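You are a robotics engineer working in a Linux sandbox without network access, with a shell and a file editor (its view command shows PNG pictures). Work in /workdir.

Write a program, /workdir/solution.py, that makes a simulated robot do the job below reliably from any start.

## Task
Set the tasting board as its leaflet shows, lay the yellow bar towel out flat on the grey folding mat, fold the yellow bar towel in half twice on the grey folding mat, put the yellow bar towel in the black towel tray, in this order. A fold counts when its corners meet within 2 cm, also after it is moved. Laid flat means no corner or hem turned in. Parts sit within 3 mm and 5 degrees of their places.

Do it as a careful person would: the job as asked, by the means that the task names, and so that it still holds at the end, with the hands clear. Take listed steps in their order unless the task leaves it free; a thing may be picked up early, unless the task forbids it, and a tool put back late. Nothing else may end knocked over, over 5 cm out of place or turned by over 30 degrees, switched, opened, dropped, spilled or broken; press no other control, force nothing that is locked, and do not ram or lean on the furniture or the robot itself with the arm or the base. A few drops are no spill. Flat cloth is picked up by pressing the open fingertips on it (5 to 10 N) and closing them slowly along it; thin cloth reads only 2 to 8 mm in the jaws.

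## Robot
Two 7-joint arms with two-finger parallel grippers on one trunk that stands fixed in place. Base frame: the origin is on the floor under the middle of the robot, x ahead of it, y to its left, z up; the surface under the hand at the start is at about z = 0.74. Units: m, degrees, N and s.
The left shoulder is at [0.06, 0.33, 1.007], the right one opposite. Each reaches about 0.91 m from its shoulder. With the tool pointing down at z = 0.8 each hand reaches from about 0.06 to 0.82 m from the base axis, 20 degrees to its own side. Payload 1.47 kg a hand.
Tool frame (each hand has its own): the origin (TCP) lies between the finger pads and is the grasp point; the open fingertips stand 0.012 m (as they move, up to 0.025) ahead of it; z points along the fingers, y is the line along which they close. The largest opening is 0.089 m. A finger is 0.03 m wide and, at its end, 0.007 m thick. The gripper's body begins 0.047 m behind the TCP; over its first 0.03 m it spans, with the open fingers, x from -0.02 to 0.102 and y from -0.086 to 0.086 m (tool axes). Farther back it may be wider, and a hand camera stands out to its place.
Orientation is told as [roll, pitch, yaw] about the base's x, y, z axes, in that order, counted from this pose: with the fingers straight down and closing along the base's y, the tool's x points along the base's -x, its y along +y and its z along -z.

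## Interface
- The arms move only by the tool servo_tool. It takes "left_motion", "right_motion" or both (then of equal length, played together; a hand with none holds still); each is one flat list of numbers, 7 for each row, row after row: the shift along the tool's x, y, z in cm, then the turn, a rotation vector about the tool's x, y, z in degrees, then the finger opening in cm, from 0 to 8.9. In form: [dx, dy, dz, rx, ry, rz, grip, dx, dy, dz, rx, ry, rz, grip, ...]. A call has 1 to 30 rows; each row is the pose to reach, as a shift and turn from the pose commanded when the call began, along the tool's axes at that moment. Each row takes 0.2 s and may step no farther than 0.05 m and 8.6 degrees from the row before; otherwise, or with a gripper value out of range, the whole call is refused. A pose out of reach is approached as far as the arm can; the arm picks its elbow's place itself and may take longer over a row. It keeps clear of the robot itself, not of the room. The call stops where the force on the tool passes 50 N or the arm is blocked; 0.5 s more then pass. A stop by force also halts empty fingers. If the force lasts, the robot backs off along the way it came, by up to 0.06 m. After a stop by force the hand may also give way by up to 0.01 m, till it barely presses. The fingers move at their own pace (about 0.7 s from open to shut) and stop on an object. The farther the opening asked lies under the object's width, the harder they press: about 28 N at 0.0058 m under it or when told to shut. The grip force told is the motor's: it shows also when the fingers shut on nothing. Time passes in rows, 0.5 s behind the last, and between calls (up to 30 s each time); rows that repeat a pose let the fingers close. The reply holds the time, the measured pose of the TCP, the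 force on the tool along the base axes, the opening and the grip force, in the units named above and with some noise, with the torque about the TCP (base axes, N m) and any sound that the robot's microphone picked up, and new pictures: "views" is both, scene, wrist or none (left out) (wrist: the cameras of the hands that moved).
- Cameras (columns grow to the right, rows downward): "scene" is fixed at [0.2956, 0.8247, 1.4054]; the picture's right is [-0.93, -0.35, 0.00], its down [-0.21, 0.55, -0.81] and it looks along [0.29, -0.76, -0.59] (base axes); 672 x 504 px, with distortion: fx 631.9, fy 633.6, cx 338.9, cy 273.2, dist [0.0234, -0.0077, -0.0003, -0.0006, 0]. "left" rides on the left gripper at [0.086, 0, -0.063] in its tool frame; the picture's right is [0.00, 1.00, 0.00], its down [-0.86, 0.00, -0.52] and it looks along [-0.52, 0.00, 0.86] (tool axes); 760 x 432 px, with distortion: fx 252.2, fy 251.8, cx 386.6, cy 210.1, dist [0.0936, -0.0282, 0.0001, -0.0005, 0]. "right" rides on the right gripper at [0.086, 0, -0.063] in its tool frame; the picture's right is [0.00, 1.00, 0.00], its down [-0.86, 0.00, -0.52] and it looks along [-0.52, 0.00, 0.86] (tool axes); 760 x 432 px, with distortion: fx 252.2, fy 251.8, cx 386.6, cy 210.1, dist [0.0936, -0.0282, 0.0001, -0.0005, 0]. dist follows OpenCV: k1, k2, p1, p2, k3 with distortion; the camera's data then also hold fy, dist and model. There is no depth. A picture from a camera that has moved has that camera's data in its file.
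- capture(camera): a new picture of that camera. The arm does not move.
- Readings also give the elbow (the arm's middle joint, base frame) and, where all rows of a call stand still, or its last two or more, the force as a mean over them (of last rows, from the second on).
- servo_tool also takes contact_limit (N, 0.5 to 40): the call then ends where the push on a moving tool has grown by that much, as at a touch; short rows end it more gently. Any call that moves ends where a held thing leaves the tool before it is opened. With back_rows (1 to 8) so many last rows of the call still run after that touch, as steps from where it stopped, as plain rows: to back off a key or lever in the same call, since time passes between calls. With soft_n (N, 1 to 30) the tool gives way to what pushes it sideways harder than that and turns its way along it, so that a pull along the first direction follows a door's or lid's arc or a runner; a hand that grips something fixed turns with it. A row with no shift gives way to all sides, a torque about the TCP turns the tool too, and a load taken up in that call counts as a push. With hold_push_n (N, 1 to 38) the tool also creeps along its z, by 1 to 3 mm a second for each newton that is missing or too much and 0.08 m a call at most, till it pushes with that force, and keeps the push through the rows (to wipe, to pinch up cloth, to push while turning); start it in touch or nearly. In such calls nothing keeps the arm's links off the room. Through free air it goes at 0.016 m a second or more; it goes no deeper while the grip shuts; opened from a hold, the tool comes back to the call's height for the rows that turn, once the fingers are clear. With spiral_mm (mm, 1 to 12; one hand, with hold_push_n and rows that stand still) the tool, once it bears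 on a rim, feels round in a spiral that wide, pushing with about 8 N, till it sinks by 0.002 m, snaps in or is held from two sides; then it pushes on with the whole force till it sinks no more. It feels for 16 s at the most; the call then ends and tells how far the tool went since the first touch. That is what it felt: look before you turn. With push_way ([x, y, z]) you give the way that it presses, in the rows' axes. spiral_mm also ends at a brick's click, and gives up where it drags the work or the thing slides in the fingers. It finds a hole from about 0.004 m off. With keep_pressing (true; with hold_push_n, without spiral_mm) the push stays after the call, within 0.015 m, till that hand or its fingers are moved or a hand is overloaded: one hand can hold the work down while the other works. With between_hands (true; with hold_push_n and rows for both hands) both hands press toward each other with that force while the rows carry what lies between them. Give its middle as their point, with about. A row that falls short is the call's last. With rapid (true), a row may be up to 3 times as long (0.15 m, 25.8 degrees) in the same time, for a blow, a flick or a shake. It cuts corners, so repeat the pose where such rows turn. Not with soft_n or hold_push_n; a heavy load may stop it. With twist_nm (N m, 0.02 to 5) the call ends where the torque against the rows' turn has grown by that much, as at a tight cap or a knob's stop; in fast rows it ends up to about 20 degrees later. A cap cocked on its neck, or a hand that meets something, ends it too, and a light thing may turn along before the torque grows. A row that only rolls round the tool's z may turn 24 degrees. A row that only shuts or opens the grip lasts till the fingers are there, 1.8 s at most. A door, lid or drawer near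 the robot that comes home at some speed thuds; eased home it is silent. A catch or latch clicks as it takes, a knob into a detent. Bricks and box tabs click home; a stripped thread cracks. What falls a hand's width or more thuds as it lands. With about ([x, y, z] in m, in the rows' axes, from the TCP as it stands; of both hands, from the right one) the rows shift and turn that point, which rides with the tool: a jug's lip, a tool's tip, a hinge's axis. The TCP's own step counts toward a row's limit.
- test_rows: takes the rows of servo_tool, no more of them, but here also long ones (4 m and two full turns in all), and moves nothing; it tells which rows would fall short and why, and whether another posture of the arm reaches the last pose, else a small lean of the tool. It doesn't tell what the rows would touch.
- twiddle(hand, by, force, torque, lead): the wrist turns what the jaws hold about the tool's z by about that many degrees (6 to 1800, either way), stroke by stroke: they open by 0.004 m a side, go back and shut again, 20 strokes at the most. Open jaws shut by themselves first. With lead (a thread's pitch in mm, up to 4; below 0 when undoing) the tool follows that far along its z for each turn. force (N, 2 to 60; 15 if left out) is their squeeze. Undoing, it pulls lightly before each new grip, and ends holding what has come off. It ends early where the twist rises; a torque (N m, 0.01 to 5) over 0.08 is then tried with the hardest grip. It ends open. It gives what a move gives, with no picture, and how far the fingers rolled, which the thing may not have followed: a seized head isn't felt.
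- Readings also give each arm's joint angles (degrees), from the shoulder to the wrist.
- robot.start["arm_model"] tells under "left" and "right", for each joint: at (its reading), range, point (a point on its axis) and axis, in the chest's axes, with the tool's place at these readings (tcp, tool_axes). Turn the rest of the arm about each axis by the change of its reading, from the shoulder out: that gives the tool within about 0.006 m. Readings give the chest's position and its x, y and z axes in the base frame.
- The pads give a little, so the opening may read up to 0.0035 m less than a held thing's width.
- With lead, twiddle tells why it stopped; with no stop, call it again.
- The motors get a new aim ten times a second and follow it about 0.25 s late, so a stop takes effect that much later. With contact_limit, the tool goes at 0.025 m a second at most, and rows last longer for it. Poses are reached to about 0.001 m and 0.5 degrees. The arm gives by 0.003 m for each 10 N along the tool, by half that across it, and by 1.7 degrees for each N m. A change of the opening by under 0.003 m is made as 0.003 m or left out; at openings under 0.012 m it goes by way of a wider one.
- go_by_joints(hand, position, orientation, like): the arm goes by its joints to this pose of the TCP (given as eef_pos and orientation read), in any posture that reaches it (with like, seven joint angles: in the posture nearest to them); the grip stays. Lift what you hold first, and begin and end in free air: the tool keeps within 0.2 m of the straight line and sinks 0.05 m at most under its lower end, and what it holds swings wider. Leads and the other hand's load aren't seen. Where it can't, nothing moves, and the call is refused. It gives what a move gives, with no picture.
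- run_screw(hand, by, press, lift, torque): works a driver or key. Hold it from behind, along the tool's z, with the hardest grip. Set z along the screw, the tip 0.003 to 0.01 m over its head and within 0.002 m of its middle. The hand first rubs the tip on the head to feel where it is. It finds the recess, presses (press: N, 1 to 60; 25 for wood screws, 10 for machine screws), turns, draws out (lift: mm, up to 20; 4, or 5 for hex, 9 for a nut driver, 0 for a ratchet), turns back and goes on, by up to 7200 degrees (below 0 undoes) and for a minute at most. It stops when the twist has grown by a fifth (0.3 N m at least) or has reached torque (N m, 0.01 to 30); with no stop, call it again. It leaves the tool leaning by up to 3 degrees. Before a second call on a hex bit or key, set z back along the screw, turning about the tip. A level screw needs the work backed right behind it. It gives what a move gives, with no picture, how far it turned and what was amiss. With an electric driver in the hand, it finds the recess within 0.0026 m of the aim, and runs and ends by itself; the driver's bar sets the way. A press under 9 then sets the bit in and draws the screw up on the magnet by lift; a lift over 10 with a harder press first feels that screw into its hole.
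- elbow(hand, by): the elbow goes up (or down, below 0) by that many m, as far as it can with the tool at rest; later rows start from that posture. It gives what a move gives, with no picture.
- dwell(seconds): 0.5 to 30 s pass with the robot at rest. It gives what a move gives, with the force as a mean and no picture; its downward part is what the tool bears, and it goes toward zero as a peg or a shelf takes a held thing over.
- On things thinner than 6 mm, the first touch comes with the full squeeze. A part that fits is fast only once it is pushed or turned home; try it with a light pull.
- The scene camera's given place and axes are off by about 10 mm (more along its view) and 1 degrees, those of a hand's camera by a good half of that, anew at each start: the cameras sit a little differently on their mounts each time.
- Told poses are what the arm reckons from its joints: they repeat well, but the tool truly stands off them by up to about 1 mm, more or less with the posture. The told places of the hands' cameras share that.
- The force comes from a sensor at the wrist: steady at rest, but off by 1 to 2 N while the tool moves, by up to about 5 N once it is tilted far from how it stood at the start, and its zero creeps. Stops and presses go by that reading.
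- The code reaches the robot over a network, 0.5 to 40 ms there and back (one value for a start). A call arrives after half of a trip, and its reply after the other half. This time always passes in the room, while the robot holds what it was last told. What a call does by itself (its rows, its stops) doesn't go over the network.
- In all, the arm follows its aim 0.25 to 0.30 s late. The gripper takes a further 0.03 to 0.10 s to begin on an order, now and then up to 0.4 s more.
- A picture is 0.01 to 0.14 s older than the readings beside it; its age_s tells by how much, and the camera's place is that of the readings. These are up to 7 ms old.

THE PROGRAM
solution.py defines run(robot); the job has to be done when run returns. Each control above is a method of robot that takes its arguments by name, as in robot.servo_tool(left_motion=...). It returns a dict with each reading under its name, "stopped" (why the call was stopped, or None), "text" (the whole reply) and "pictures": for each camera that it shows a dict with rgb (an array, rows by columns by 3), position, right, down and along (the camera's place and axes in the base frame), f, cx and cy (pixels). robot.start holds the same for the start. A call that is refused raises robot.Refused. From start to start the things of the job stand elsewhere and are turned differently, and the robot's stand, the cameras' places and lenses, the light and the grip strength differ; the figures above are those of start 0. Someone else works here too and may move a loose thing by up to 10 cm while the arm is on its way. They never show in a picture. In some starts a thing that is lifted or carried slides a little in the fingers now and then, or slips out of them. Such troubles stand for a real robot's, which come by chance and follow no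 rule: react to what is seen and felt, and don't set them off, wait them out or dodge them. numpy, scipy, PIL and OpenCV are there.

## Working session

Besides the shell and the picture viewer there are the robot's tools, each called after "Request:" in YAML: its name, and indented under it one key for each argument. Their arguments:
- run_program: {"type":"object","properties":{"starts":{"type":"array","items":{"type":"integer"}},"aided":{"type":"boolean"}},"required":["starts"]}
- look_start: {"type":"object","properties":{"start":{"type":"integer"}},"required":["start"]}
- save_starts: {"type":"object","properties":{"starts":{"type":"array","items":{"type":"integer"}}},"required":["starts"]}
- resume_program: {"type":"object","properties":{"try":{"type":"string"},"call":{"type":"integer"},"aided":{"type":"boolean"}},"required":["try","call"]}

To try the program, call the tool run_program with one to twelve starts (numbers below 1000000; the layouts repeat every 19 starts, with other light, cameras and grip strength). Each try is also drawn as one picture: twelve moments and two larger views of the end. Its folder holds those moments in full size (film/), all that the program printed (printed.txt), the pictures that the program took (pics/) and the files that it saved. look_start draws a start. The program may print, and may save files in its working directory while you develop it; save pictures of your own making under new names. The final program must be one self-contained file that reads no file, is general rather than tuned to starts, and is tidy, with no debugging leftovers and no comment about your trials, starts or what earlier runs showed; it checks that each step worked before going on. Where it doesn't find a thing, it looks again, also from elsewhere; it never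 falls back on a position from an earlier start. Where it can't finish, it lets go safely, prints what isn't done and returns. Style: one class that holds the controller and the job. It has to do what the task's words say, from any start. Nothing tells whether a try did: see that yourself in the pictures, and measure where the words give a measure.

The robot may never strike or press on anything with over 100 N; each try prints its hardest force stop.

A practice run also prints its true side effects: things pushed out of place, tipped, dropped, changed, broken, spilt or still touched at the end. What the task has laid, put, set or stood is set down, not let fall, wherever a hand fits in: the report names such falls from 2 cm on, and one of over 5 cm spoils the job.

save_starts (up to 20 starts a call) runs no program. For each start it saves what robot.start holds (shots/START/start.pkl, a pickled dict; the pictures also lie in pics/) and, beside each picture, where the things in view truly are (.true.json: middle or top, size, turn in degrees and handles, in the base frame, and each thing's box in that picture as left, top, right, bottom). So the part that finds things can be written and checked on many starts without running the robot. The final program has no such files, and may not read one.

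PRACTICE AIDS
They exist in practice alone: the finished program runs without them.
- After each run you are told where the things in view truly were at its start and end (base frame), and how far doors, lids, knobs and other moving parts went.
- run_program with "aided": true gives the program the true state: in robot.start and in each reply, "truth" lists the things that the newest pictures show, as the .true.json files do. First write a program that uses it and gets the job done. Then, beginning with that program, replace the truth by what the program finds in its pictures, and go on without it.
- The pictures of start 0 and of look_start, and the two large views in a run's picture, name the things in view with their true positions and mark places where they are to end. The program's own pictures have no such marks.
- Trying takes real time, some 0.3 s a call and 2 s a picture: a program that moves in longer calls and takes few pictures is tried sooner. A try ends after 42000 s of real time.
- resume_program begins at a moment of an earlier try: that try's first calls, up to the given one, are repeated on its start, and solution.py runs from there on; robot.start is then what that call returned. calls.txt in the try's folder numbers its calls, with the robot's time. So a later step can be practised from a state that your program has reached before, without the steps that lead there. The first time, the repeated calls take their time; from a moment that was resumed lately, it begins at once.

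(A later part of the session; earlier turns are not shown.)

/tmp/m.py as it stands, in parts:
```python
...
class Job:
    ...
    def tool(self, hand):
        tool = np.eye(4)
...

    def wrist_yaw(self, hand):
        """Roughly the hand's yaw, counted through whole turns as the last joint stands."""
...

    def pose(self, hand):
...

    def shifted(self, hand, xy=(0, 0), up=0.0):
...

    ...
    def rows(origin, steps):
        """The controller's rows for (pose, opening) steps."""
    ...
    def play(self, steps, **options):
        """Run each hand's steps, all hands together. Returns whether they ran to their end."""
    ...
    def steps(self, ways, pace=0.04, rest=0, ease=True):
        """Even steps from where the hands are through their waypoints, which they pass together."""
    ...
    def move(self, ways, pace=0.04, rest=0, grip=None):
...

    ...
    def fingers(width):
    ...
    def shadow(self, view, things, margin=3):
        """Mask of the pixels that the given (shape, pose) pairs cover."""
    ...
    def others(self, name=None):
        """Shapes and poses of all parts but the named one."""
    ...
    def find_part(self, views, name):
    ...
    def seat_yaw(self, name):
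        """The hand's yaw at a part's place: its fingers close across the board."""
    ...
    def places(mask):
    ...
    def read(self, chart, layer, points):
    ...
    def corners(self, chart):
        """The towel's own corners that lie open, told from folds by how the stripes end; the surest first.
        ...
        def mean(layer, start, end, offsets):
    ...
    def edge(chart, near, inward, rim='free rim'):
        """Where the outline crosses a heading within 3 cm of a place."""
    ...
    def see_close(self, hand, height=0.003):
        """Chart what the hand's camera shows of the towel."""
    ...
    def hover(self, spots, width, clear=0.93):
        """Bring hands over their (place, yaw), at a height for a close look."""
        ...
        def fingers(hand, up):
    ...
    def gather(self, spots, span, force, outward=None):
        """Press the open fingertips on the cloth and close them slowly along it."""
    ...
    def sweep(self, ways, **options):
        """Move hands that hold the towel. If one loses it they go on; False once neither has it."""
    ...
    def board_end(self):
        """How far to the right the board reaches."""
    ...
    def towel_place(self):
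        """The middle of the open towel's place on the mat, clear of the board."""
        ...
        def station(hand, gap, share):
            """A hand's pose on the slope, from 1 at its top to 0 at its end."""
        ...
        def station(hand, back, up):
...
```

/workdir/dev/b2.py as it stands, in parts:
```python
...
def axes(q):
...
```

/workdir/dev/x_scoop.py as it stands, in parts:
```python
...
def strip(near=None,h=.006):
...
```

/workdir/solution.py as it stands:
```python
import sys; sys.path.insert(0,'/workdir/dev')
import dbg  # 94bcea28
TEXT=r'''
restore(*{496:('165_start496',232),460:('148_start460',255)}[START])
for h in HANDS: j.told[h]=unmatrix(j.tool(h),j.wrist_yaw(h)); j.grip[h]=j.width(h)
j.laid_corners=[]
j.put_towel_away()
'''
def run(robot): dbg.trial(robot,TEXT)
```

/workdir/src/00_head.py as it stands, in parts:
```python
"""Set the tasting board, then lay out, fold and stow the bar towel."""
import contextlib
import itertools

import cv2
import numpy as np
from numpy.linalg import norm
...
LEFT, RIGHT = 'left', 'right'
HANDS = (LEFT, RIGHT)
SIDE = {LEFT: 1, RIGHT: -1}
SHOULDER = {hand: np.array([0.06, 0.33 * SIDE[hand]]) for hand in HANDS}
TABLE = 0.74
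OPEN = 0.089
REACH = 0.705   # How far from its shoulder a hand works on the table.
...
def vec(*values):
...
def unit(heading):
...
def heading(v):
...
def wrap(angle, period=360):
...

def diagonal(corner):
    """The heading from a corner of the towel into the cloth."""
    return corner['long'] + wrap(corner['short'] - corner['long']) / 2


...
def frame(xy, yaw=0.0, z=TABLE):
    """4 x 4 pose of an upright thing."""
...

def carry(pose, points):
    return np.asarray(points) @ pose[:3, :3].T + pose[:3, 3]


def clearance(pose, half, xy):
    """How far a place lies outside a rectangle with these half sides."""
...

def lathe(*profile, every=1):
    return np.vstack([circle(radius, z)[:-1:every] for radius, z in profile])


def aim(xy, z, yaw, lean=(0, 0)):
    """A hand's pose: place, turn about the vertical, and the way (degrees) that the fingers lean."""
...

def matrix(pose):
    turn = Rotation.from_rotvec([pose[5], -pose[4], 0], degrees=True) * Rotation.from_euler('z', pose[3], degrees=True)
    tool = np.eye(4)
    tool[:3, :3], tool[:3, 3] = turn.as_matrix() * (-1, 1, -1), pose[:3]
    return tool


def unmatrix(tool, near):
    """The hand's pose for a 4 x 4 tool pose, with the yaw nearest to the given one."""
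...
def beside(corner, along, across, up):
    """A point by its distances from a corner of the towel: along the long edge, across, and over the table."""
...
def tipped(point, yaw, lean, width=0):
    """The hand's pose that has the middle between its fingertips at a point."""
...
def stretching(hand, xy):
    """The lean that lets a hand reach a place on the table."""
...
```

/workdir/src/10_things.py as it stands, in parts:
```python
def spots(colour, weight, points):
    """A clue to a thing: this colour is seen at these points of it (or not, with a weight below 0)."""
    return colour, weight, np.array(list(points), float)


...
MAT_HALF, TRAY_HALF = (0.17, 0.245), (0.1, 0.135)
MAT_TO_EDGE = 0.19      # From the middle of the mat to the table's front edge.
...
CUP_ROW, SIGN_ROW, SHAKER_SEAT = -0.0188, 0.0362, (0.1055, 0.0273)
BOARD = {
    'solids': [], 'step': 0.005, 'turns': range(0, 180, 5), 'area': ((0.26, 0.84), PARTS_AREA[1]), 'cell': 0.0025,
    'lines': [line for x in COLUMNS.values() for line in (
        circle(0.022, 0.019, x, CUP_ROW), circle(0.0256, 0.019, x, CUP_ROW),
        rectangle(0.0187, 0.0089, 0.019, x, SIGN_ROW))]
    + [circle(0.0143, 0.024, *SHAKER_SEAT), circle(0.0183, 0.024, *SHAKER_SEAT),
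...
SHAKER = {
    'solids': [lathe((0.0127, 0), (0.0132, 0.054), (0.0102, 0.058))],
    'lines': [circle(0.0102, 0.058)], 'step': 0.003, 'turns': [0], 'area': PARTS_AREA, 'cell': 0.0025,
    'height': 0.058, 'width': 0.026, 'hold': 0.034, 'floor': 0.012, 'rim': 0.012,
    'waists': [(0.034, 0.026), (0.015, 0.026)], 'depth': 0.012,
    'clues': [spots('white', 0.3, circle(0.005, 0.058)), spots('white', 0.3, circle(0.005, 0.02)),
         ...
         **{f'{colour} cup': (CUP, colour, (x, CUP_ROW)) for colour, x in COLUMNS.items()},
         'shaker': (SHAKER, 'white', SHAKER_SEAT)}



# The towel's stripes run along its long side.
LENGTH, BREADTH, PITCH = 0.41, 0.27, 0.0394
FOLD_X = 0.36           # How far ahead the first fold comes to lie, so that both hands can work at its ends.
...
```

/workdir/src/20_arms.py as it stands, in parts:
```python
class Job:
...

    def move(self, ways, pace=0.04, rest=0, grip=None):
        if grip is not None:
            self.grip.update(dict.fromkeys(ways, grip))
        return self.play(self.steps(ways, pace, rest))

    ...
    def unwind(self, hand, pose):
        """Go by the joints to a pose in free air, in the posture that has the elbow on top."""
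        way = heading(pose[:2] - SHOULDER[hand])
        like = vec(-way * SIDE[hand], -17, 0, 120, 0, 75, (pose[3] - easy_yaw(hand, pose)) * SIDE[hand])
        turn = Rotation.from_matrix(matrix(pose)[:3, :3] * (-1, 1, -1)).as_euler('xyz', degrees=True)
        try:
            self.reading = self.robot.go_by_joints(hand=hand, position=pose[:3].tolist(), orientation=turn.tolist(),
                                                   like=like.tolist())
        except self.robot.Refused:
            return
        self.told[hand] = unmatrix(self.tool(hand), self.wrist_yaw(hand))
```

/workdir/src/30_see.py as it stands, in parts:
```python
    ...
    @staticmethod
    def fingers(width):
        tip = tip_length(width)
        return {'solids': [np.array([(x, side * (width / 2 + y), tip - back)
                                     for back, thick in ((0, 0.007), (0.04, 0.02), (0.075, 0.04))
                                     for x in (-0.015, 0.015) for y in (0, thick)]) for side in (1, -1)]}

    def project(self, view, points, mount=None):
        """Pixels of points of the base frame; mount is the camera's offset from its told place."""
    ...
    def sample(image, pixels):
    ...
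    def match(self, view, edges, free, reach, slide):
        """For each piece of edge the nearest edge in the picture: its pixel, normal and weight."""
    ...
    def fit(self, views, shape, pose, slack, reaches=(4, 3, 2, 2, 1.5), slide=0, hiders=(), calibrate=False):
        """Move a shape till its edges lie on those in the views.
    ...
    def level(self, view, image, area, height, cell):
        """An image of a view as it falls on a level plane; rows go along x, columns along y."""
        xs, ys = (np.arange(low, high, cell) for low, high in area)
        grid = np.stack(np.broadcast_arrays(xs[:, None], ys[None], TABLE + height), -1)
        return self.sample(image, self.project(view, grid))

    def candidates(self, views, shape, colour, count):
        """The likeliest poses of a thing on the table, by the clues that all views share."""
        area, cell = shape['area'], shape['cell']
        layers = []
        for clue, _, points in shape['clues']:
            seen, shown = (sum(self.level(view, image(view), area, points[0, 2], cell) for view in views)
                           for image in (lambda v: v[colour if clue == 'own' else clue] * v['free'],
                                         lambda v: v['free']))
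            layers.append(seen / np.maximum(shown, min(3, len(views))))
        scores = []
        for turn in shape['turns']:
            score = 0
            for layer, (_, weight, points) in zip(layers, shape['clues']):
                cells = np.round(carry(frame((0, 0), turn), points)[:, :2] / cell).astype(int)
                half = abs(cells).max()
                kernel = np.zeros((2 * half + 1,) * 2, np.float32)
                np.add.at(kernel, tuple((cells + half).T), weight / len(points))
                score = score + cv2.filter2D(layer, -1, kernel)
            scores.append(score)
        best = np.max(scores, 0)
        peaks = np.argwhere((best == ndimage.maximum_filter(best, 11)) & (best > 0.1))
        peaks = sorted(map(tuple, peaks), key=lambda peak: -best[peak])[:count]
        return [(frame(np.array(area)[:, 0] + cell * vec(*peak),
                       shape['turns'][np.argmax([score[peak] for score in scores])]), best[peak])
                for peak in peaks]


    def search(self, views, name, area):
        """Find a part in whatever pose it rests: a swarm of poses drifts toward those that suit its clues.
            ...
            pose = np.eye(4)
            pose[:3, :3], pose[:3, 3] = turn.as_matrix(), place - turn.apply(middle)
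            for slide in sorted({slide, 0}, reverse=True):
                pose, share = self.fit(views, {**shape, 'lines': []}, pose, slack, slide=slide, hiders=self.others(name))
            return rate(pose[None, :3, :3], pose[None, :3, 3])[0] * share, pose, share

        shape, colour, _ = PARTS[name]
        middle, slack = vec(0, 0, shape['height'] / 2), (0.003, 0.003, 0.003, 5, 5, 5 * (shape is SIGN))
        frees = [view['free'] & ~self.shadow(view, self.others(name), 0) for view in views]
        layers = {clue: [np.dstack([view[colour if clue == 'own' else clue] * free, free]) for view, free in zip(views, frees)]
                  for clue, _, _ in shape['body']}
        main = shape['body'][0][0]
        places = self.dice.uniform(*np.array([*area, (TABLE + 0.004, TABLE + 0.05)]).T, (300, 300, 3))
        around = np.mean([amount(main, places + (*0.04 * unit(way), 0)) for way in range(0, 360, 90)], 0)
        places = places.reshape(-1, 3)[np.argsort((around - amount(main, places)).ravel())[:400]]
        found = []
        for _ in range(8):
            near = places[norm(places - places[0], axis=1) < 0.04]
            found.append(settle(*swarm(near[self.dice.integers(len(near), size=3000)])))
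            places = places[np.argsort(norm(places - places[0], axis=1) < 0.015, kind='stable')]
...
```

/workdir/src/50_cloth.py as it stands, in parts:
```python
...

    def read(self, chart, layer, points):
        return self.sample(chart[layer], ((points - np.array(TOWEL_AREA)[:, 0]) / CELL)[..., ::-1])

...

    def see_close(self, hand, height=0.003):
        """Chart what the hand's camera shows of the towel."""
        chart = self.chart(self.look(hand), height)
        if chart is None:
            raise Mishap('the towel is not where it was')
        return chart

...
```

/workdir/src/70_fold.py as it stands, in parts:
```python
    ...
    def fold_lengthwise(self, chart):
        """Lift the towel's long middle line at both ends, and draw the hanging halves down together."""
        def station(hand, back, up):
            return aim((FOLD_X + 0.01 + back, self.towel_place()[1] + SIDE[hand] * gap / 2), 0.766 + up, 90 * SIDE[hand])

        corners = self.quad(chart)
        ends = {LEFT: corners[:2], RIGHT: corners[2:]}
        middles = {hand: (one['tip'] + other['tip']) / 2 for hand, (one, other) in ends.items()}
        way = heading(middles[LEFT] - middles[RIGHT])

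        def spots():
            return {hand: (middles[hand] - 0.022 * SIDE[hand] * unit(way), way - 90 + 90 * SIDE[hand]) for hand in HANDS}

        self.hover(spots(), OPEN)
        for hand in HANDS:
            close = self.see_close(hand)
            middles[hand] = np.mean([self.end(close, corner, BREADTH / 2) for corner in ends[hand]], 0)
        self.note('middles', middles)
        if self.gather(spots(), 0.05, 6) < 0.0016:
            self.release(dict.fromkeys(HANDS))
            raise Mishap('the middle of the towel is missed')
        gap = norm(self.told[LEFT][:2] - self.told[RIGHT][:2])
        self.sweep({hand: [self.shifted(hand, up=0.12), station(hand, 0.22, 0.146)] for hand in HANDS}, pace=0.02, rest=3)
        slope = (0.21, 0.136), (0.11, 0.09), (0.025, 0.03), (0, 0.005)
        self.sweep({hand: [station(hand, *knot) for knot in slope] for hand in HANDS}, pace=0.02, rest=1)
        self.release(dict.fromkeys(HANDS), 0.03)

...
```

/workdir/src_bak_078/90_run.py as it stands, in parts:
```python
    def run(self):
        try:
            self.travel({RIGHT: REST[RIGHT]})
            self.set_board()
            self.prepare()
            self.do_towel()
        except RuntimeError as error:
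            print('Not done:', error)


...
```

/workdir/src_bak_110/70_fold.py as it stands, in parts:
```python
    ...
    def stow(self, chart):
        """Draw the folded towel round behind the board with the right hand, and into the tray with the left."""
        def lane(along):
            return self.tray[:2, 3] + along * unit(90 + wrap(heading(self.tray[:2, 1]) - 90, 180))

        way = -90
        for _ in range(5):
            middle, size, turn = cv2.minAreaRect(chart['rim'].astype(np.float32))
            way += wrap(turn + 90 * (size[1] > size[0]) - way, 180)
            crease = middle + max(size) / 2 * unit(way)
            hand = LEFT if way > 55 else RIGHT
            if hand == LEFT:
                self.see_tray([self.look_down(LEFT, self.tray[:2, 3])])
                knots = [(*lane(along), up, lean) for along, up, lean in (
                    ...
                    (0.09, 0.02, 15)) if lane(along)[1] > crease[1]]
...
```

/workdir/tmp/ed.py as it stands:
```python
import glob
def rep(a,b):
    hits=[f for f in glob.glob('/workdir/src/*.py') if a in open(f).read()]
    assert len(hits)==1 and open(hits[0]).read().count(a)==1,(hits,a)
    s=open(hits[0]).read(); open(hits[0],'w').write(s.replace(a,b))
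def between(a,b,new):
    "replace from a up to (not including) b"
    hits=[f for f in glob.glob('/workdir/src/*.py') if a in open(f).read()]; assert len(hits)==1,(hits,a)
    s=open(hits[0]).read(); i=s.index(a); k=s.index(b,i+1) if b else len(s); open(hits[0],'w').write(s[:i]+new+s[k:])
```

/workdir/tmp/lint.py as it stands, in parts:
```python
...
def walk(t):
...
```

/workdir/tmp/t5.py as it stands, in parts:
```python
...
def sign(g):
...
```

```bash
cd /workdir; cat src/40_board.py
```

```text
    # ------------------------------------------------------------------ the tasting board

    def seat(self, name):
        return self.board @ frame(PARTS[name][2], z=PARTS[name][0]['floor'])

    def seated(self, name):
        """Whether the part was last seen standing in its place."""
        if not self.stands(name):
            return False
        offset = np.linalg.inv(self.seat(name)) @ self.parts[name]
        square = PARTS[name][0] is not SIGN or abs(wrap(heading(offset[:2, 0]), 180)) < 4
        return square and norm(offset[:3, 3]) < 0.0028

    def stands(self, name):
        """Whether the part was last seen standing on the table or on the floor of its seat."""
        return name in self.parts and self.parts[name][2, 2] > 1 - 1e-9

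    def others(self, name=None):
        """Shapes and poses of all parts but the named one."""
        things = [(PARTS[other][0], pose) for other, pose in self.parts.items() if other != name]
        if self.held and self.held[0] != name:
            things.append((PARTS[self.held[0]][0], self.tool(LEFT) @ self.held[1]))
        return things

    def fit_part(self, views, name, pose, slide=0, hiders=()):
        """Fit an upright part near a pose. A sign is tried at several places along its plate, and turns."""
        shape = PARTS[name][0]
        slack = 0.005, 0.005, 0, 0, 0, 8 * (shape is SIGN)
        best = self.fit(views, shape, pose, slack, slide=slide, hiders=hiders)
        for along, turn in ((0.004, 0), (-0.004, 0), (0, 9), (0, -9), (0.008, 0), (-0.008, 0)):
            if shape is SIGN and best[1] < 0.8:
                other = self.fit(views, shape, pose @ frame((along, 0), turn, 0), slack, slide=slide, hiders=hiders)
                best = max(best, other, key=lambda fit: fit[1])
        return best

    def fit_board(self, views, slide=0):
        """Bring the board's pose up to date; False if it isn't where it was."""
        pose, share = self.fit(views, BOARD, self.board, (0.01, 0.01, 0, 0, 0, 3), slide=slide, hiders=self.others())
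        if share > 0.6:
            self.board = pose
        return share > 0.6

    def look_around(self, xy, yaws):
        """Close views of a place from several sides."""
        views = []
        for yaw in yaws:
            self.travel({LEFT: aim(xy + 0.03 * unit(yaw), 0.92, yaw, -8 * unit(yaw))}, grip=OPEN)
            views.append(self.look(LEFT))
        return views

    def find_board(self, views):
        """Find the board. The first time, it also serves to calibrate the left hand's camera."""
        slack, fits, mount = (0.02, 0.02, 0, 0, 0, 5), [], self.mount[LEFT]
        poses = [pose for pose, _ in self.candidates(views, BOARD, None, 4)] + [self.board] * (self.board is not None)
        for pose, flip in itertools.product(poses, (0, 180)):
            fits.append(self.fit(views, BOARD, pose @ frame((0, 0), flip, 0), slack, slide=10, calibrate=self.board is None))
            self.mount[LEFT] = mount
        pose, share = max(fits, key=lambda fit: fit[1], default=(None, 0))
        if share > 0.3 and self.board is None:
            pose, share = self.calibrate(views + self.look_around(pose[:2, 3], (270, 180, 90)), BOARD, pose, slack)
        if share < (0.65 if self.board is None else 0.42):
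            return False
        self.board = pose
        return True

    def find_part(self, views, name):
        shape, colour, _ = PARTS[name]
        if self.coloured(views, name, self.seat(name)):
            pose, share = self.fit_part(views, name, self.seat(name))
            if share > 0.48:
                return pose
        for pose, score in self.candidates(views, shape, colour, 4):
            pose, share = self.fit_part(views, name, pose)
            if share > 0.42 and share * score > 0.22 and self.coloured(views, name, pose):
                return pose
        return None

    def coloured(self, views, name, pose):
        """Whether what stands at a pose has the part's colour."""
        shape, colour, _ = PARTS[name]
        points = carry(pose, np.vstack([clue[2] for clue in shape['clues'][:2]]))

        def amount(kind):
            return sum(self.sample(view[kind] * view['free'], self.project(view, points)).sum() for view in views)
        rivals = max(amount(other) for other in COLUMNS if other != colour)
        return amount(colour) > max(0.4 * rivals, 0.05 * amount('free'))

    def survey(self, wanted):
        """Find the board and the parts from above; look from other places too while a wanted one is missing."""
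        views = []
        for shift, height in (((0, 0), 1.06), ((0.08, -0.1), 1.04), ((-0.04, 0.05), 1.02), ((0.15, 0), 1.08)):
            views = views[-2:]
            for *xy, yaw in ((0.38, 0.19, 90), (0.45, 0.12, 180), (0.45, 0.38, 180), (0.38, 0.40, 270)):
                self.travel({LEFT: aim(vec(*xy) + shift, height, yaw)}, grip=None if self.held else OPEN)
                views.append(self.look(LEFT))
            if not self.find_board(views):
                continue
            found = {name: self.find_part(views, name) for name in PARTS if not (self.held and self.held[0] == name)}
            self.parts = {name: pose for name, pose in found.items() if pose is not None}
            for name in [name for name in found if name not in self.parts]:
                pose, share = self.search(views, name, PARTS_AREA)
                self.note('search', name, share, pose[:3, 3], pose[:3, 2])
                if share > 0.42:
                    self.parts[name] = pose
            if self.mat is None:
                self.mat = self.find_flat(views, MAT, 0.55)
            if self.mat is not None and all(name in self.parts for name in wanted):
                return views
        missing = [name for name in wanted if name not in self.parts] + ['board or the mat']
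        raise RuntimeError(f'cannot find the {missing[0]}')

    def grips(self, name):
        """The ways to take a part as it stands or lies: tool pose in the part's frame, width, and a bonus."""
        shape, down = PARTS[name][0], -self.parts[name][2, :3]
        if down[2] < -0.8:
            height = shape['hold'] + tip_length(shape['width'])
            return [(matrix(aim((0, 0), height, turn)), shape['width'], 0)
                    for turn in range(0, 360, 180 if shape is SIGN else 10)]
        grips = []
        for (height, width), side, lean in itertools.product(shape['waists'], (1, -1), (0, -25)):
            y = side * np.cross(down, (0, 0, 1))
            if shape is SIGN:
                y, width = (vec(side, 0, 0), width) if abs(down[0]) < 0.7 else (vec(0, side, 0), shape['width'])
            y /= norm(y)
            z = np.cross(np.cross(y, down), y)
            z /= norm(z)
            grip = np.eye(4)
            grip[:3, :3] = np.c_[np.cross(y, z), y, z] @ Rotation.from_euler('y', lean, degrees=True).as_matrix()
            depth = shape['depth'] + 0.015 * np.sin(np.radians(lean))
            grip[:3, 3] = (0, 0, height) + depth * z - tip_length(width) * grip[:3, 2]
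            best = height == shape['waists'][0][0] and grip[2, 0] > 0
            if best or not lean:
                grips.append((grip, width, 0.002 * best - lean * 2e-4))
        return grips

    def room(self, name, tool, opening):
        """The least gap between the open hand and the things around a part, and which thing that is."""
        things = {'board': carry(self.board, BOARD['clues'][0][2])}
        for other in self.parts.keys() - {name}:
            solids = [solid[::1 + len(solid) // 32] for solid in PARTS[other][0]['solids']]
            things[other] = carry(self.parts[other], np.vstack([np.vstack(s + s[:, None]) / 2 for s in solids]))
        tip = tip_length(opening)
        boxes = (-0.015, 0.015, opening / 2 + 0.012, tip), (-0.02, 0.02, opening / 2 + 0.035, tip - 0.05), (0, 0.102, 0.04, -0.047)
        gaps = []
        for other, points in things.items():
            x, y, z = carry(np.linalg.inv(tool), points).T
            gaps += [(np.max([low - x, x - high, abs(y) - half, z - end], 0).min(), other) for low, high, half, end in boxes]
        return min(gaps)

    def choose_grip(self, name, skip=0):
        """The roomiest grip within reach (or a later one): pose in the part's frame, width, gap and nearest thing."""
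        ranked = []
        for grip, width, bonus in self.grips(name):
            middle = easy_yaw(LEFT, self.parts[name][:2, 3])
            pose = unmatrix(self.parts[name] @ grip, middle)
            gap, nearest = self.room(name, matrix(pose), width + PLAY)
            ranked.append((min(gap, 0.015) + bonus * (gap > 0.003) - abs(pose[3] - middle) * 2e-5, pose, grip, width, gap, nearest))
        ranked.sort(key=lambda entry: -entry[0])
        ranked = (ranked * 3)[skip % 3:][:len(ranked)]
        for last in (False, True):
            for _, pose, *choice in ranked:
                if self.reaches(LEFT, aim(pose, 0.93, pose[3]), pose):
                    return choice
            if not last:
                self.untangle(LEFT, ranked[0][1][3])
        return ranked[0][2:]

    def close_on(self, name, grip, width, short=0.004):
        """From just behind a grip, feel down to it and shut. It may end that much short. Returns whether the part is held."""
        goal = unmatrix(self.parts[name] @ grip, self.told[LEFT][3])
        if self.feel(LEFT, goal, 3, pace=0.005):
            self.go(LEFT, self.shifted(LEFT, up=0.0007 + tip_length(width) - tip_length(width + PLAY)))
        if norm(self.pose(LEFT)[:3] - goal[:3]) < short:
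            self.play({LEFT: [(self.told[LEFT], w) for w in (max(width + 0.004, 0.013), *[max(width - 0.008, 0)] * 3)]})
            if -0.0045 < self.width(LEFT) - width < 0.004:
                in_hand = np.linalg.inv(self.tool(LEFT)) @ self.parts.pop(name)
                in_hand[1, 3] = 0
                self.held = name, in_hand
                return True
        self.go(LEFT, grip=width + PLAY, rest=3)
        return False

    def take_part(self, name):
        """Take a standing part by its top; False if it was gone or the fingers missed it."""
        def above(z, turn=0):
            pose = unmatrix(self.parts[name] @ grip, yaw)
            return aim(pose, z, pose[3] + turn)

        shape = PARTS[name][0]
        grip, width, _, _ = self.choose_grip(name)
        middle = easy_yaw(LEFT, self.parts[name][:2, 3])
        yaw = unmatrix(self.parts[name] @ grip, middle)[3]
        self.travel({LEFT: above(0.88, 50 * np.sign(middle - yaw) * (shape is SIGN))}, clear=0.9, grip=OPEN)
        views = []
        for last in (False, True):
            views.append(self.look(LEFT))
            pose, share = self.fit_part(views, name, self.parts[name], slide=0 if last else 5)
            self.note('take', name, share, (pose - self.parts[name])[:2, 3] * 1000)
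            if share < 0.45 or not self.coloured(views[-1:], name, pose):
                return False
            self.parts[name] = pose
            if not last:
                self.go(LEFT, above(0.875), grip=width + PLAY, rest=2)
                self.go(LEFT, above(pose[2, 3] + shape['height'] + 0.036), rest=1)
        self.go(LEFT, above(self.pose(LEFT)[2]))
        return self.close_on(name, grip, width)

    def take_fallen(self, name, attempt):
        """Take a part that lies or leans, after clearing away a part that is in the way."""
        shape = PARTS[name][0]
        xy = carry(self.parts[name], (0, 0, shape['height'] / 2))[:2]
        views = self.look_around(xy, easy_yaw(LEFT, xy) + vec(110, 0, -110) + 25 * (attempt % 3 - 1))
        pose, share = self.search(views, name, np.c_[xy - 0.07, xy + 0.07])
        self.note('fallen', name, share, pose[:3, 3], pose[:3, 2])
        if share < 0.4:
            return False
        self.parts[name] = pose
        grip, width, gap, nearest = self.choose_grip(name, attempt)
        self.note('grip', width, gap, nearest, unmatrix(pose @ grip, 180))
        if gap < 0.001 and self.stands(nearest):
            if self.take_part(nearest):
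                self.put_aside()
            return False
        behind = unmatrix(pose @ grip @ frame((0, 0), z=-0.05), easy_yaw(LEFT, xy))
        self.travel({LEFT: behind}, grip=width + PLAY)
        return self.close_on(name, grip, width, short=shape['depth'] + 0.002)

    def put_aside(self):
        """Put the held part on a free spot of the mat: standing if the grip allows it, else lying ready for that."""
        name, in_hand = self.held
        shape = PARTS[name][0]
        tilt = np.degrees(np.arctan2(in_hand[0, 2], -in_hand[2, 2]))
        stand = -30 < tilt < 74
        lean = tilt if stand else np.clip(tilt - 90 * np.sign(tilt), -25, 65)
        yaw = 150 if tilt > -30 else -30
        around = np.vstack([carry(self.board, BOARD['clues'][0][2])] + [pose[:3, 3] for pose in self.parts.values()])
        spots = sorted((vec(x, y) for x in (0.36, 0.42, 0.48) for y in np.arange(-0.06, -0.25, -0.02)),
                       key=lambda spot: norm(spot - SHOULDER[LEFT]))
        spot = max(spots, key=lambda spot: min(norm(around[:, :2] - spot, axis=1).min(), 0.14,
                                               norm(around[:, :2] - spot - 0.15 * unit(150), axis=1).min() + 0.04))
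        down = aim(spot, 0, yaw, -lean * unit(yaw))
        down[:2] += spot - carry(matrix(down) @ in_hand, (0, 0, shape['height']))[:2]
        down[2] = TABLE - carry(matrix(down) @ in_hand, np.vstack(shape['solids']))[:, 2].min()
        self.note('aside', name, tilt, down)
        if self.travel({LEFT: down + (0, 0, 0.025, 0, 0, 0)}) or self.width(LEFT) > self.grip[LEFT] + 0.003:
            self.feel(LEFT, aim(self.told[LEFT], down[2] - 0.01, yaw, self.told[LEFT][4:]), 2.5, pace=0.003)
            pose = self.tool(LEFT) @ in_hand
            self.parts[name] = frame(pose[:2, 3], heading(pose[:2, 0])) if stand else pose
            self.go(LEFT, grip=max(self.width(LEFT) + PLAY, 0.07), rest=4)
            self.go(LEFT, unmatrix(self.tool(LEFT) @ frame((0, 0), z=-0.06), yaw), pace=0.02)
        self.held = None

    def check_held(self, view):
        """See how the part sits in the fingers now, as it may have slid down; False if it is no longer there."""
        name, in_hand = self.held
        shape = PARTS[name][0]
        if self.width(LEFT) < shape['width'] - 0.005:
            return False
        slack = 0.001, 0.001, 0.001, 0.5, 0.5, 0.5 * (shape is SIGN)
        fits = [self.fit([view], shape, frame((0, 0), z=-drop) @ view['tool'] @ in_hand, slack)
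                for drop in np.arange(0, 0.02, 0.002)]
        pose, share = max([(fits[0][0], fits[0][1] + 0.1)] + fits, key=lambda fit: fit[1])
        self.note('held', name, share, (np.linalg.inv(view['tool']) @ pose - in_hand)[:3, 3] * 1000)
        self.held = name, np.linalg.inv(view['tool']) @ pose
        return True

    def seat_yaw(self, name):
        """The hand's yaw at a part's place: its fingers close across the board."""
        middle = easy_yaw(LEFT, self.seat(name)[:2, 3])
        return middle + wrap(heading(self.board[:2, 0]) - middle, 180)

    def over_seat(self, name, yaw, gap):
        """The hand's pose that holds the part upright with its foot that far over its seat."""
        in_hand = self.held[1]
        part = matrix(aim((0, 0), 0, yaw)) @ in_hand
        turn = heading(part[:2, 0]) - heading(self.board[:2, 0])
        if PARTS[name][0] is SIGN:
            turn -= wrap(turn, 180)
        return unmatrix(self.seat(name) @ frame((0, 0), turn, gap) @ np.linalg.inv(in_hand), yaw)

    def seat_part(self, name):
        """Carry the held part to its place and set it down there; False if it was lost or doesn't go in."""
        shape = PARTS[name][0]
        for attempt in range(5):
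            yaw = self.seat_yaw(name)
            over = self.over_seat(name, yaw, shape['rim'] + 0.012)
            far = norm(self.pose(LEFT)[:2] - over[:2]) > 0.006 or abs(self.pose(LEFT)[3] - over[3]) > 5
            self.travel({LEFT: over}, clear=self.over_seat(name, yaw, 0.092)[2] if far else 0)
            view = self.look(LEFT)
            if not self.check_held(view):
                return False
            if not self.fit_board([view], slide=4):
                self.survey([])
                continue
            self.go(LEFT, self.over_seat(name, yaw, shape['rim'] + 0.004), pace=0.01, rest=1)
            self.go(LEFT, self.over_seat(name, yaw, shape['rim'] + 0.002))
            self.feel(LEFT, self.over_seat(name, yaw, -0.004), 2.5, pace=0.002)
            gap = self.pose(LEFT)[2] - self.over_seat(name, yaw, 0)[2]
            self.note('gap', name, gap * 1000, self.reading['left_force'])
            if gap < 0.45 * shape['rim']:
                self.go(LEFT, grip=shape['width'] + PLAY - 0.002, rest=3)
                self.held, self.parts[name] = None, self.seat(name)
                self.go(LEFT, self.shifted(LEFT, up=0.03), aim(self.told[LEFT], 0.885, self.told[LEFT][3]), pace=0.02)
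                return True
        self.put_aside()
        return False

    def confirm(self, name):
        """Whether a close look shows the part standing in its place."""
        self.travel({LEFT: aim(self.seat(name)[:2, 3], 0.885, self.seat_yaw(name))}, clear=0.885, grip=OPEN)
        self.go(LEFT, rest=2)
        view = self.look(LEFT)
        pose, share = self.fit_part([view], name, self.seat(name))
        self.note('set', name, share, (pose - self.seat(name))[:2, 3] * 1000)
        if share > 0.5 and self.fit_board([view]) and self.coloured([view], name, pose):
            self.parts[name] = pose
            return self.seated(name)
        return False

    def set_part(self, name):
        """Bring a part to its place. Returns whether it was not there yet."""
        misses = 0
        for turn in range(10):
            if name not in self.parts and not self.confirm(name) and name not in self.parts:
                self.survey([name])
            if self.seated(name) or norm((self.parts[name] - self.seat(name))[:3, 3]) < 0.015 and self.confirm(name):
                return turn > 0
            if not self.stands(name) or misses % 3 == 2:
                if self.take_fallen(name, misses):
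                    self.put_aside()
                    misses = 0
                    continue
            elif self.take_part(name) and self.seat_part(name) and self.confirm(name):
                return True
            misses += 1
            self.held = None
            self.parts.pop(name, None)
        raise RuntimeError(f'the {name} is not in its place')

    def set_board(self):
        """Put every part in its place, and look the board over till that needs no more handling."""
        for _ in range(4):
            self.survey([name for name in PARTS if not self.seated(name)])
            if not any([self.set_part(name) for name in PARTS]):
                return
        raise RuntimeError('not every part stays in its place')
```

```bash
cd /workdir; sed -i 's/\bMishap\b/RuntimeError/g' src/*.py dev/x.py && cd tmp && python - <<'E'
from ed import *
rep("\n\nRuntimeError = RuntimeError\n","")
E
cd /workdir; cat > tmp/final.py <<'E'
"src without the notes -> the self-contained program"
import glob,re,sys
s=''.join(open(f).read() for f in sorted(glob.glob('/workdir/src/*.py')))
s=re.sub(r"except RuntimeError as error:\n +self\.note\('mishap', error\)","except RuntimeError:",s)
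s=re.sub(r'(?m)^ *self\.note\(.*\n','',s)
assert 'note' not in s
compile(s,'s','exec'); open(sys.argv[1],'w').write(s)
E
python tmp/final.py /tmp/f.py; awk 'length>120{print NR": "$0}' /tmp/f.py; wc -l /tmp/f.py; python -m pyflakes /tmp/f.py 2>&1 | head -n 3; python -m pycodestyle --version
```

```text
628:                 places, turns = places[kept] + 0.008 * noise[:, :3], turns[kept] * Rotation.from_rotvec(0.4 * noise[:, 3:])
635:                 pose, share = self.fit(views, {**shape, 'lines': []}, pose, slack, slide=slide, hiders=self.others(name))
641:         layers = {clue: [np.dstack([view[colour if clue == 'own' else clue] * free, free]) for view, free in zip(views, frees)]
731:             fits.append(self.fit(views, BOARD, pose @ frame((0, 0), flip, 0), slack, slide=10, calibrate=self.board is None))
817:         boxes = (-0.015, 0.015, opening / 2 + 0.012, tip), (-0.02, 0.02, opening / 2 + 0.035, tip - 0.05), (0, 0.102, 0.04, -0.047)
821:             gaps += [(np.max([low - x, x - high, abs(y) - half, z - end], 0).min(), other) for low, high, half, end in boxes]
831:             ranked.append((min(gap, 0.015) + bonus * (gap > 0.003) - abs(pose[3] - middle) * 2e-5, pose, grip, width, gap, nearest))
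843:         """From just behind a grip, feel down to it and shut. It may end that much short. Returns whether the part is held."""
1079:             tip = ends[near & (scores > 0.8 * scores[i]) & ((axes * axes[i]).sum((1, 2)) > 1.8)].mean(0) - 0.0145 * axes[i, 1]
1134:         corners = [{**corner, 'score': corner['score'] ** (4 if corner['on top'] else 0.6)} for corner in self.corners(chart)]
1191:         for *shift, yaw, lean in ((0.1, 0.06, -90, 0), (0.08, -0.05, -180, 20), (0.12, 0.14, -180, 25), (0.1, -0.08, -270, 0)):
1266:                 self.go(hand, aim(self.told[hand], max(min(self.told[hand][2], 0.87), 0.78), self.told[hand][3]), pace=0.02)
1307:         clear = clearance(self.tray, TRAY_HALF, xy) > max(0.028 - spare, 0) and clearance(self.board, (0.14, 0.08), xy) > 0
1403:                 (0, 0.03, drop - 0.025, drop + 0.06, drop + 0.06), (0.008, 0.025, drop - 0.035, drop + 0.01, drop + 0.03),
1413:                 turned = unit(heading(line) + share * wrap(90 - heading(line))) * (norm(line) + share * (gap - norm(line)))
1424:         if self.sweep({hand: [station(hand, gap, share) for share in (1, 0.95, 0.8, 0.1, 0)] for hand in yaws}, pace=0.03):
1469:             self.play(self.steps({hand: [fingers(0.035, up), fingers(0.012 - corner['blunt'], up)]}, pace=0.005), hold_push_n=3)
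1510:         A pinched corner stays curled, which hardly shows from above if it stands up, so those on the right are always stroked.
1544:             return aim((FOLD_X + 0.01 + back, self.towel_place()[1] + SIDE[hand] * gap / 2), 0.766 + up, 90 * SIDE[hand])
1552:             return {hand: (middles[hand] - 0.022 * SIDE[hand] * unit(way), way - 90 + 90 * SIDE[hand]) for hand in HANDS}
1562:         self.sweep({hand: [self.shifted(hand, up=0.12), station(hand, 0.22, 0.146)] for hand in HANDS}, pace=0.02, rest=3)
1568:         """A corner of the folded towel, made exact from its edges. With reach, so much of the fold gives its heading."""
1572:             turn = wrap(heading(self.edge(chart, beside(corner, reach, 0, 0)[:2], corner['short']) - fold) - corner['long'])
1573:         long, short = corner['long'] + turn, corner['long'] + turn + 90 * np.sign(wrap(corner['short'] - corner['long']))
1714:         """Let the held hems sink forward, and draw the towel back a little with the rear fingertip, so that they unroll."""
1743:             poses.append(tipped(vec(*xy, TABLE + up), way + 90, stretching(LEFT, xy + 0.06 * unit(way)) - 16 * unit(way)))
1778:         bend = [(lane[0][0] - 0.07, min(start[1] + 0.03, self.board_end() - 0.12), 0.02)] * int(start[0] < lane[0][0] - 0.08)
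1837 /tmp/f.py
python3.13: No module named pyflakes
python3.13: No module named pycodestyle
```

```bash
cd /workdir/tmp && python - <<'E'
from ed import *
rep("""                places, turns = places[kept] + 0.008 * noise[:, :3], turns[kept] * Rotation.from_rotvec(0.4 * noise[:, 3:])
""","""                places = places[kept] + 0.008 * noise[:, :3]
                turns = turns[kept] * Rotation.from_rotvec(0.4 * noise[:, 3:])
""")
rep("pose, slack, slide=slide, hiders=self.others(name))","pose, slack, slide=slide, hiders=others)")
rep("""        frees = [view['free'] & ~self.shadow(view, self.others(name), 0) for view in views]
        layers = {clue: [np.dstack([view[colour if clue == 'own' else clue] * free, free]) for view, free in zip(views, frees)]
                  for clue, _, _ in shape['body']}
""","""        others = self.others(name)
        frees = [view['free'] & ~self.shadow(view, others, 0) for view in views]
        layers = {clue: [np.dstack([view[colour if clue == 'own' else clue] * free, free])
                         for view, free in zip(views, frees)] for clue, _, _ in shape['body']}
""")
rep("""            fits.append(self.fit(views, BOARD, pose @ frame((0, 0), flip, 0), slack, slide=10, calibrate=self.board is None))
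""","""            turned = pose @ frame((0, 0), flip, 0)
            fits.append(self.fit(views, BOARD, turned, slack, slide=10, calibrate=self.board is None))
""")
rep("""        boxes = (-0.015, 0.015, opening / 2 + 0.012, tip), (-0.02, 0.02, opening / 2 + 0.035, tip - 0.05), (0, 0.102, 0.04, -0.047)
""","""        boxes = ((-0.015, 0.015, opening / 2 + 0.012, tip), (-0.02, 0.02, opening / 2 + 0.035, tip - 0.05),
                 (0, 0.102, 0.04, -0.047))
""")
rep("""z - end], 0).min(), other) for low, high, half, end in boxes]""","""z - end], 0).min(), other)
                     for low, high, half, end in boxes]""")
rep("""            ranked.append((min(gap, 0.015) + bonus * (gap > 0.003) - abs(pose[3] - middle) * 2e-5, pose, grip, width, gap, nearest))
""","""            worth = min(gap, 0.015) + bonus * (gap > 0.003) - abs(pose[3] - middle) * 2e-5
            ranked.append((worth, pose, grip, width, gap, nearest))
""")
rep("From just behind a grip, feel down to it and shut. It may end that much short. Returns whether the part is held.","Feel down to a grip, which may end that much short, and shut. Returns whether the part is held.")
rep("""            tip = ends[near & (scores > 0.8 * scores[i]) & ((axes * axes[i]).sum((1, 2)) > 1.8)].mean(0) - 0.0145 * axes[i, 1]
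""","""            alike = near & (scores > 0.8 * scores[i]) & ((axes * axes[i]).sum((1, 2)) > 1.8)
            tip = ends[alike].mean(0) - 0.0145 * axes[i, 1]
""")
rep("""(4 if corner['on top'] else 0.6)} for corner in self.corners(chart)]""","""(4 if corner['on top'] else 0.6)}
                   for corner in self.corners(chart)]""")
rep("""(0.08, -0.05, -180, 20), (0.12, 0.14, -180, 25), (0.1, -0.08, -270, 0)):""","""(0.08, -0.05, -180, 20),
                                  (0.12, 0.14, -180, 25), (0.1, -0.08, -270, 0)):""")
rep("""                self.go(hand, aim(self.told[hand], max(min(self.told[hand][2], 0.87), 0.78), self.told[hand][3]), pace=0.02)
""","""                low = np.clip(self.told[hand][2], 0.78, 0.87)
                self.go(hand, aim(self.told[hand], low, self.told[hand][3]), pace=0.02)
""")
rep("""        clear = clearance(self.tray, TRAY_HALF, xy) > max(0.028 - spare, 0) and clearance(self.board, (0.14, 0.08), xy) > 0
        return clear and 0.17 < norm(xy - SHOULDER[hand]) < REACH + spare and xy[0] > self.mat[0, 3] - MAT_TO_EDGE
""","""        return (0.17 < norm(xy - SHOULDER[hand]) < REACH + spare and xy[0] > self.mat[0, 3] - MAT_TO_EDGE
                and clearance(self.tray, TRAY_HALF, xy) > max(0.028 - spare, 0)
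                and clearance(self.board, (0.14, 0.08), xy) > 0)
""")
rep("""                (0, 0.03, drop - 0.025, drop + 0.06, drop + 0.06), (0.008, 0.025, drop - 0.035, drop + 0.01, drop + 0.03),
""","""                (0, 0.03, drop - 0.025, drop + 0.06, drop + 0.06),
                (0.008, 0.025, drop - 0.035, drop + 0.01, drop + 0.03),
""")
rep("""                turned = unit(heading(line) + share * wrap(90 - heading(line))) * (norm(line) + share * (gap - norm(line)))
""","""                way = heading(line) + share * wrap(90 - heading(line))
                turned = unit(way) * (norm(line) + share * (gap - norm(line)))
""")
rep("""        if self.sweep({hand: [station(hand, gap, share) for share in (1, 0.95, 0.8, 0.1, 0)] for hand in yaws}, pace=0.03):
""","""        slopes = {hand: [station(hand, gap, share) for share in (1, 0.95, 0.8, 0.1, 0)] for hand in yaws}
        if self.sweep(slopes, pace=0.03):
""")
rep("""            self.play(self.steps({hand: [fingers(0.035, up), fingers(0.012 - corner['blunt'], up)]}, pace=0.005), hold_push_n=3)
""","""            way = [fingers(0.035, up), fingers(0.012 - corner['blunt'], up)]
            self.play(self.steps({hand: way}, pace=0.005), hold_push_n=3)
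""")
rep("        A pinched corner stays curled, which hardly shows from above if it stands up, so those on the right are always stroked.\n",
"        A pinched corner stays curled, which hardly shows from above if it stands up,\n        so those on the right are always stroked.\n")
rep("""            return aim((FOLD_X + 0.01 + back, self.towel_place()[1] + SIDE[hand] * gap / 2), 0.766 + up, 90 * SIDE[hand])
""","""            xy = FOLD_X + 0.01 + back, self.towel_place()[1] + SIDE[hand] * gap / 2
            return aim(xy, 0.766 + up, 90 * SIDE[hand])

        def holds():
            return {hand: (middles[hand] - 0.022 * side * unit(way), way - 90 + 90 * side)
                    for hand, side in SIDE.items()}
""")
rep("""
        def spots():
            return {hand: (middles[hand] - 0.022 * SIDE[hand] * unit(way), way - 90 + 90 * SIDE[hand]) for hand in HANDS}

        self.hover(spots(), OPEN)""","""        self.hover(holds(), OPEN)""")
rep("self.gather(spots(), 0.05, 6)","self.gather(holds(), 0.05, 6)")
rep("""        self.sweep({hand: [self.shifted(hand, up=0.12), station(hand, 0.22, 0.146)] for hand in HANDS}, pace=0.02, rest=3)
""","""        lifts = {hand: [self.shifted(hand, up=0.12), station(hand, 0.22, 0.146)] for hand in HANDS}
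        self.sweep(lifts, pace=0.02, rest=3)
""")
rep("A corner of the folded towel, made exact from its edges. With reach, so much of the fold gives its heading.","A corner of the folded towel, made exact from its edges; reach is how much fold gives its heading.")
rep("""            turn = wrap(heading(self.edge(chart, beside(corner, reach, 0, 0)[:2], corner['short']) - fold) - corner['long'])
        long, short = corner['long'] + turn, corner['long'] + turn + 90 * np.sign(wrap(corner['short'] - corner['long']))
""","""            farther = self.edge(chart, beside(corner, reach, 0, 0)[:2], corner['short'])
            turn = wrap(heading(farther - fold) - corner['long'])
        long = corner['long'] + turn
        short = long + 90 * np.sign(wrap(corner['short'] - corner['long']))
""")
rep("Let the held hems sink forward, and draw the towel back a little with the rear fingertip, so that they unroll.","Let the held hems sink forward, and draw the towel back with the rear fingertip, so that they unroll.")
rep("""            poses.append(tipped(vec(*xy, TABLE + up), way + 90, stretching(LEFT, xy + 0.06 * unit(way)) - 16 * unit(way)))
""","""            lean = stretching(LEFT, xy + 0.06 * unit(way)) - 16 * unit(way)
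            poses.append(tipped(vec(*xy, TABLE + up), way + 90, lean))
""")
rep("""        bend = [(lane[0][0] - 0.07, min(start[1] + 0.03, self.board_end() - 0.12), 0.02)] * int(start[0] < lane[0][0] - 0.08)
        return bend + [knot for knot in lane[:-1] if knot[1] > start[1] + 0.03] + lane[-1:]
""","""        ahead = [knot for knot in lane[:-1] if knot[1] > start[1] + 0.03] + lane[-1:]
        if start[0] < lane[0][0] - 0.08:
            ahead.insert(0, (lane[0][0] - 0.07, min(start[1] + 0.03, self.board_end() - 0.12), 0.02))
        return ahead
""")
rep("'shaker': (SHAKER, 'white', SHAKER_SEAT)}\n\n\n\n","'shaker': (SHAKER, 'white', SHAKER_SEAT)}\n\n")
rep("                for peak in peaks]\n\n\n","                for peak in peaks]\n\n")
rep("        self.told[hand] = unmatrix(self.tool(hand), self.wrist_yaw(hand))\n\n","        self.told[hand] = unmatrix(self.tool(hand), self.wrist_yaw(hand))\n\n")
for head,doc in {
"def diagonal(corner):":None,
"def carry(pose, points):":'Points of a thing in the frame that its pose is given in.',
"def lathe(*profile, every=1):":'Points of a round solid, from its (radius, height) profile.',
"def matrix(pose):":"The 4 x 4 tool pose for a hand's pose.",
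"    def move(self, ways, pace=0.04, rest=0, grip=None):":"Take the hands through their waypoints, pace metres a row, and rest for some rows. True if they got there.",
"    def find_part(self, views, name):":"The pose of a part that stands in its seat or on the table, or None.",
"    def see_close(self, hand, height=0.003):":None,
"    def read(self, chart, layer, points):":"The values of a chart's layer at places on the table.",
"    def fingers(width):":"The shape of the fingers in the tool's frame.",
}.items():
    if doc: rep(head+"\n",head+"\n"+" "*(len(head)-len(head.lstrip())+4)+'"""'+doc+'"""\n')
E
cd /workdir; sed -i "s/\bspots('/clue('/g; s/^def spots(colour/def clue(colour/" src/00_head.py src/10_things.py; grep -n "\bclue\b" src/*.py | grep -v "clue('" | cut -c1-150
```

```text
src/10_things.py:1:def clue(colour, weight, points):
src/10_things.py:2:    """A clue to a thing: this colour is seen at these points of it (or not, with a weight below 0)."""
src/30_see.py:169:        for clue, _, points in shape['clues']:
src/30_see.py:171:                           for image in (lambda v: v[colour if clue == 'own' else clue] * v['free'],
src/30_see.py:196:        def amount(clue, points):
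src/30_see.py:197:            seen = sum(self.sample(layer, self.project(view, points)) for view, layer in zip(views, layers[clue]))
src/30_see.py:202:            score = sum(weight * amount(clue, feet[:, None] + points @ axes.transpose(0, 2, 1)).mean(1)
src/30_see.py:203:                        for clue, weight, points in shape['body'])
src/30_see.py:227:        layers = {clue: [np.dstack([view[colour if clue == 'own' else clue] * free, free])
src/30_see.py:228:                         for view, free in zip(views, frees)] for clue, _, _ in shape['body']}
src/40_board.py:83:        points = carry(pose, np.vstack([clue[2] for clue in shape['clues'][:2]]))
```

```bash
cd /workdir; sed -i -E "169,228s/\bclue\b/kind/g" src/30_see.py && cd tmp && python - <<'E'
from ed import *
rep("np.vstack([clue[2] for clue in shape['clues'][:2]])","np.vstack([spots for _, _, spots in shape['clues'][:2]])")
rep("""        grid = np.stack(np.broadcast_arrays(xs[:, None], ys[None], TABLE + height), -1)
        return self.sample(image, self.project(view, grid))""","""        points = np.stack(np.broadcast_arrays(xs[:, None], ys[None], TABLE + height), -1)
        return self.sample(image, self.project(view, points))""")
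rep('"""Set the tasting board, then lay out, fold and stow the bar towel."""','''"""Set the tasting board, then lay out, fold and stow the bar towel.

Everything is found with the hand cameras: rigid things by fitting their shapes to the pictures' edges, and the
towel by its outline and stripes. Lengths are in metres and angles in degrees. A heading is a level direction,
counted from the base's x toward its y.
"""''')
E
cd /workdir; python tmp/final.py /tmp/f.py; python tmp/lint.py /tmp/f.py; awk 'length>120{print NR": "$0}' /tmp/f.py; python - <<'E'
import re,ast
s=open('/tmp/f.py').read(); L=s.split('\n')
for i,l in enumerate(L):
    nb=0
    while i-1-nb>=0 and not L[i-1-nb].strip(): nb+=1
    if re.match(r'(def|class) ',l) and nb!=2: print('top',i+1,nb,l)
    if re.match(r'    (def |@|# ---)',l) and nb!=1 and not L[i-1].strip().startswith('@'): print('meth',i+1,nb,l)
    if l.strip() and l[0]==' ' and nb>1 or nb>2: print('many',i+1,l)
    if l!=l.rstrip(): print('trail',i+1)
# unused locals and arguments
for f in ast.walk(ast.parse(s)):
    if isinstance(f,ast.FunctionDef):
        st={n.id for n in ast.walk(f) if isinstance(n,ast.Name) and isinstance(n.ctx,ast.Store)}|{a.arg for a in f.args.args}|{h.name for h in ast.walk(f) if isinstance(h,ast.ExceptHandler) and h.name}
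        ld={n.id for n in ast.walk(f) if isinstance(n,ast.Name) and isinstance(n.ctx,ast.Load)}
        if st-ld-{'_','self'}: print(f.name,st-ld-{'_','self'})
E
grep -n "#" /tmp/f.py | grep -v -- "-----" | cut -c1-140 | tail -n 14; grep -nE "truth|open\(|start[0-9 ]|trial" /tmp/f.py | cut -c1-120
```

```text
top 280 0 class Job:
meth 685 0     # ------------------------------------------------------------------ the tasting board
check_held {'share'}
seat_part {'attempt'}
211:# floor: the height of its seat over the table; rim: the seat's depth.
212:# clues find it standing, body in any pose. waists: heights at which it is taken
213:# when it lies, with its width there; depth: how far the fingertips then pass its axis.
255:# The leaflet's order of work: name -> shape, colour and place on the board.
260:# The towel's stripes run along its long side.
262:FOLD_X = 0.36           # How far ahead the first fold comes to lie, so that both hands can work at its ends.
263:TRAIL = 0.09            # The folded towel follows the hand like a trailer of this length.
264:NIP = 0.045             # How far inside its hems the folded towel is pinned, so that all layers can buckle.
266:# What lies around a corner of the towel: a map, its mean that counts as wrong and as right, and the lines
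267:# whose greatest mean counts: from, to, and how far across the stripes, all from the end of the outermost stripe.
440:        hue -= 8 * ramp(value, 0.92, 1) * (hue < 36)    # Glare turns orange toward yellow.
661:        # The clues hardly tell which way a squat part lies; its edges do.
1051:        worth = np.where(aside, 0.1, 1) * CELL ** 2     # In glare, other cloth beside the mat looks much the same.
1860:            self.set_board()    # Checks the board again, and puts back what has left its place.
520:        middle, along = (start + end) / 2, end - start
1431:            pose = start + (end - start) * (share, share, rise, share, rise, share)
1507:    def lies_open(self, chart, slack):
1546:            if self.lies_open(chart, 0.018) and not curled:
1551:                if not curled or strokes == 2 or not self.lies_open(chart, 0.045):
```

```bash
cd /workdir; printf '\n\n' >> src/10_things.py; printf '\n' >> src/30_see.py; cd tmp && python - <<'E'
from ed import *
rep("""        pose, share = max([(fits[0][0], fits[0][1] + 0.1)] + fits, key=lambda fit: fit[1])
        self.note('held', name, share, ""","""        pose, _ = max([(fits[0][0], fits[0][1] + 0.1)] + fits, key=lambda fit: fit[1])
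        self.note('held', name, _, """)
rep("        for attempt in range(5):\n            yaw = self.seat_yaw(name)","        for _ in range(5):\n            yaw = self.seat_yaw(name)")
E
cd /workdir; python tmp/final.py solution.py; python tmp/lint.py solution.py; cp solution.py tmp/final_v1.py; rm -rf src_bak_175; cp -r src src_bak_175; ls runs/165_start491; wc -l solution.py; df -h /workdir | tail -n 1
```

```text
calls.txt
film
film.png
log.txt
main.py
pics
printed.txt
rec
solution.py
1872 solution.py
/dev/vda        252G   18G   64G  23% /
```

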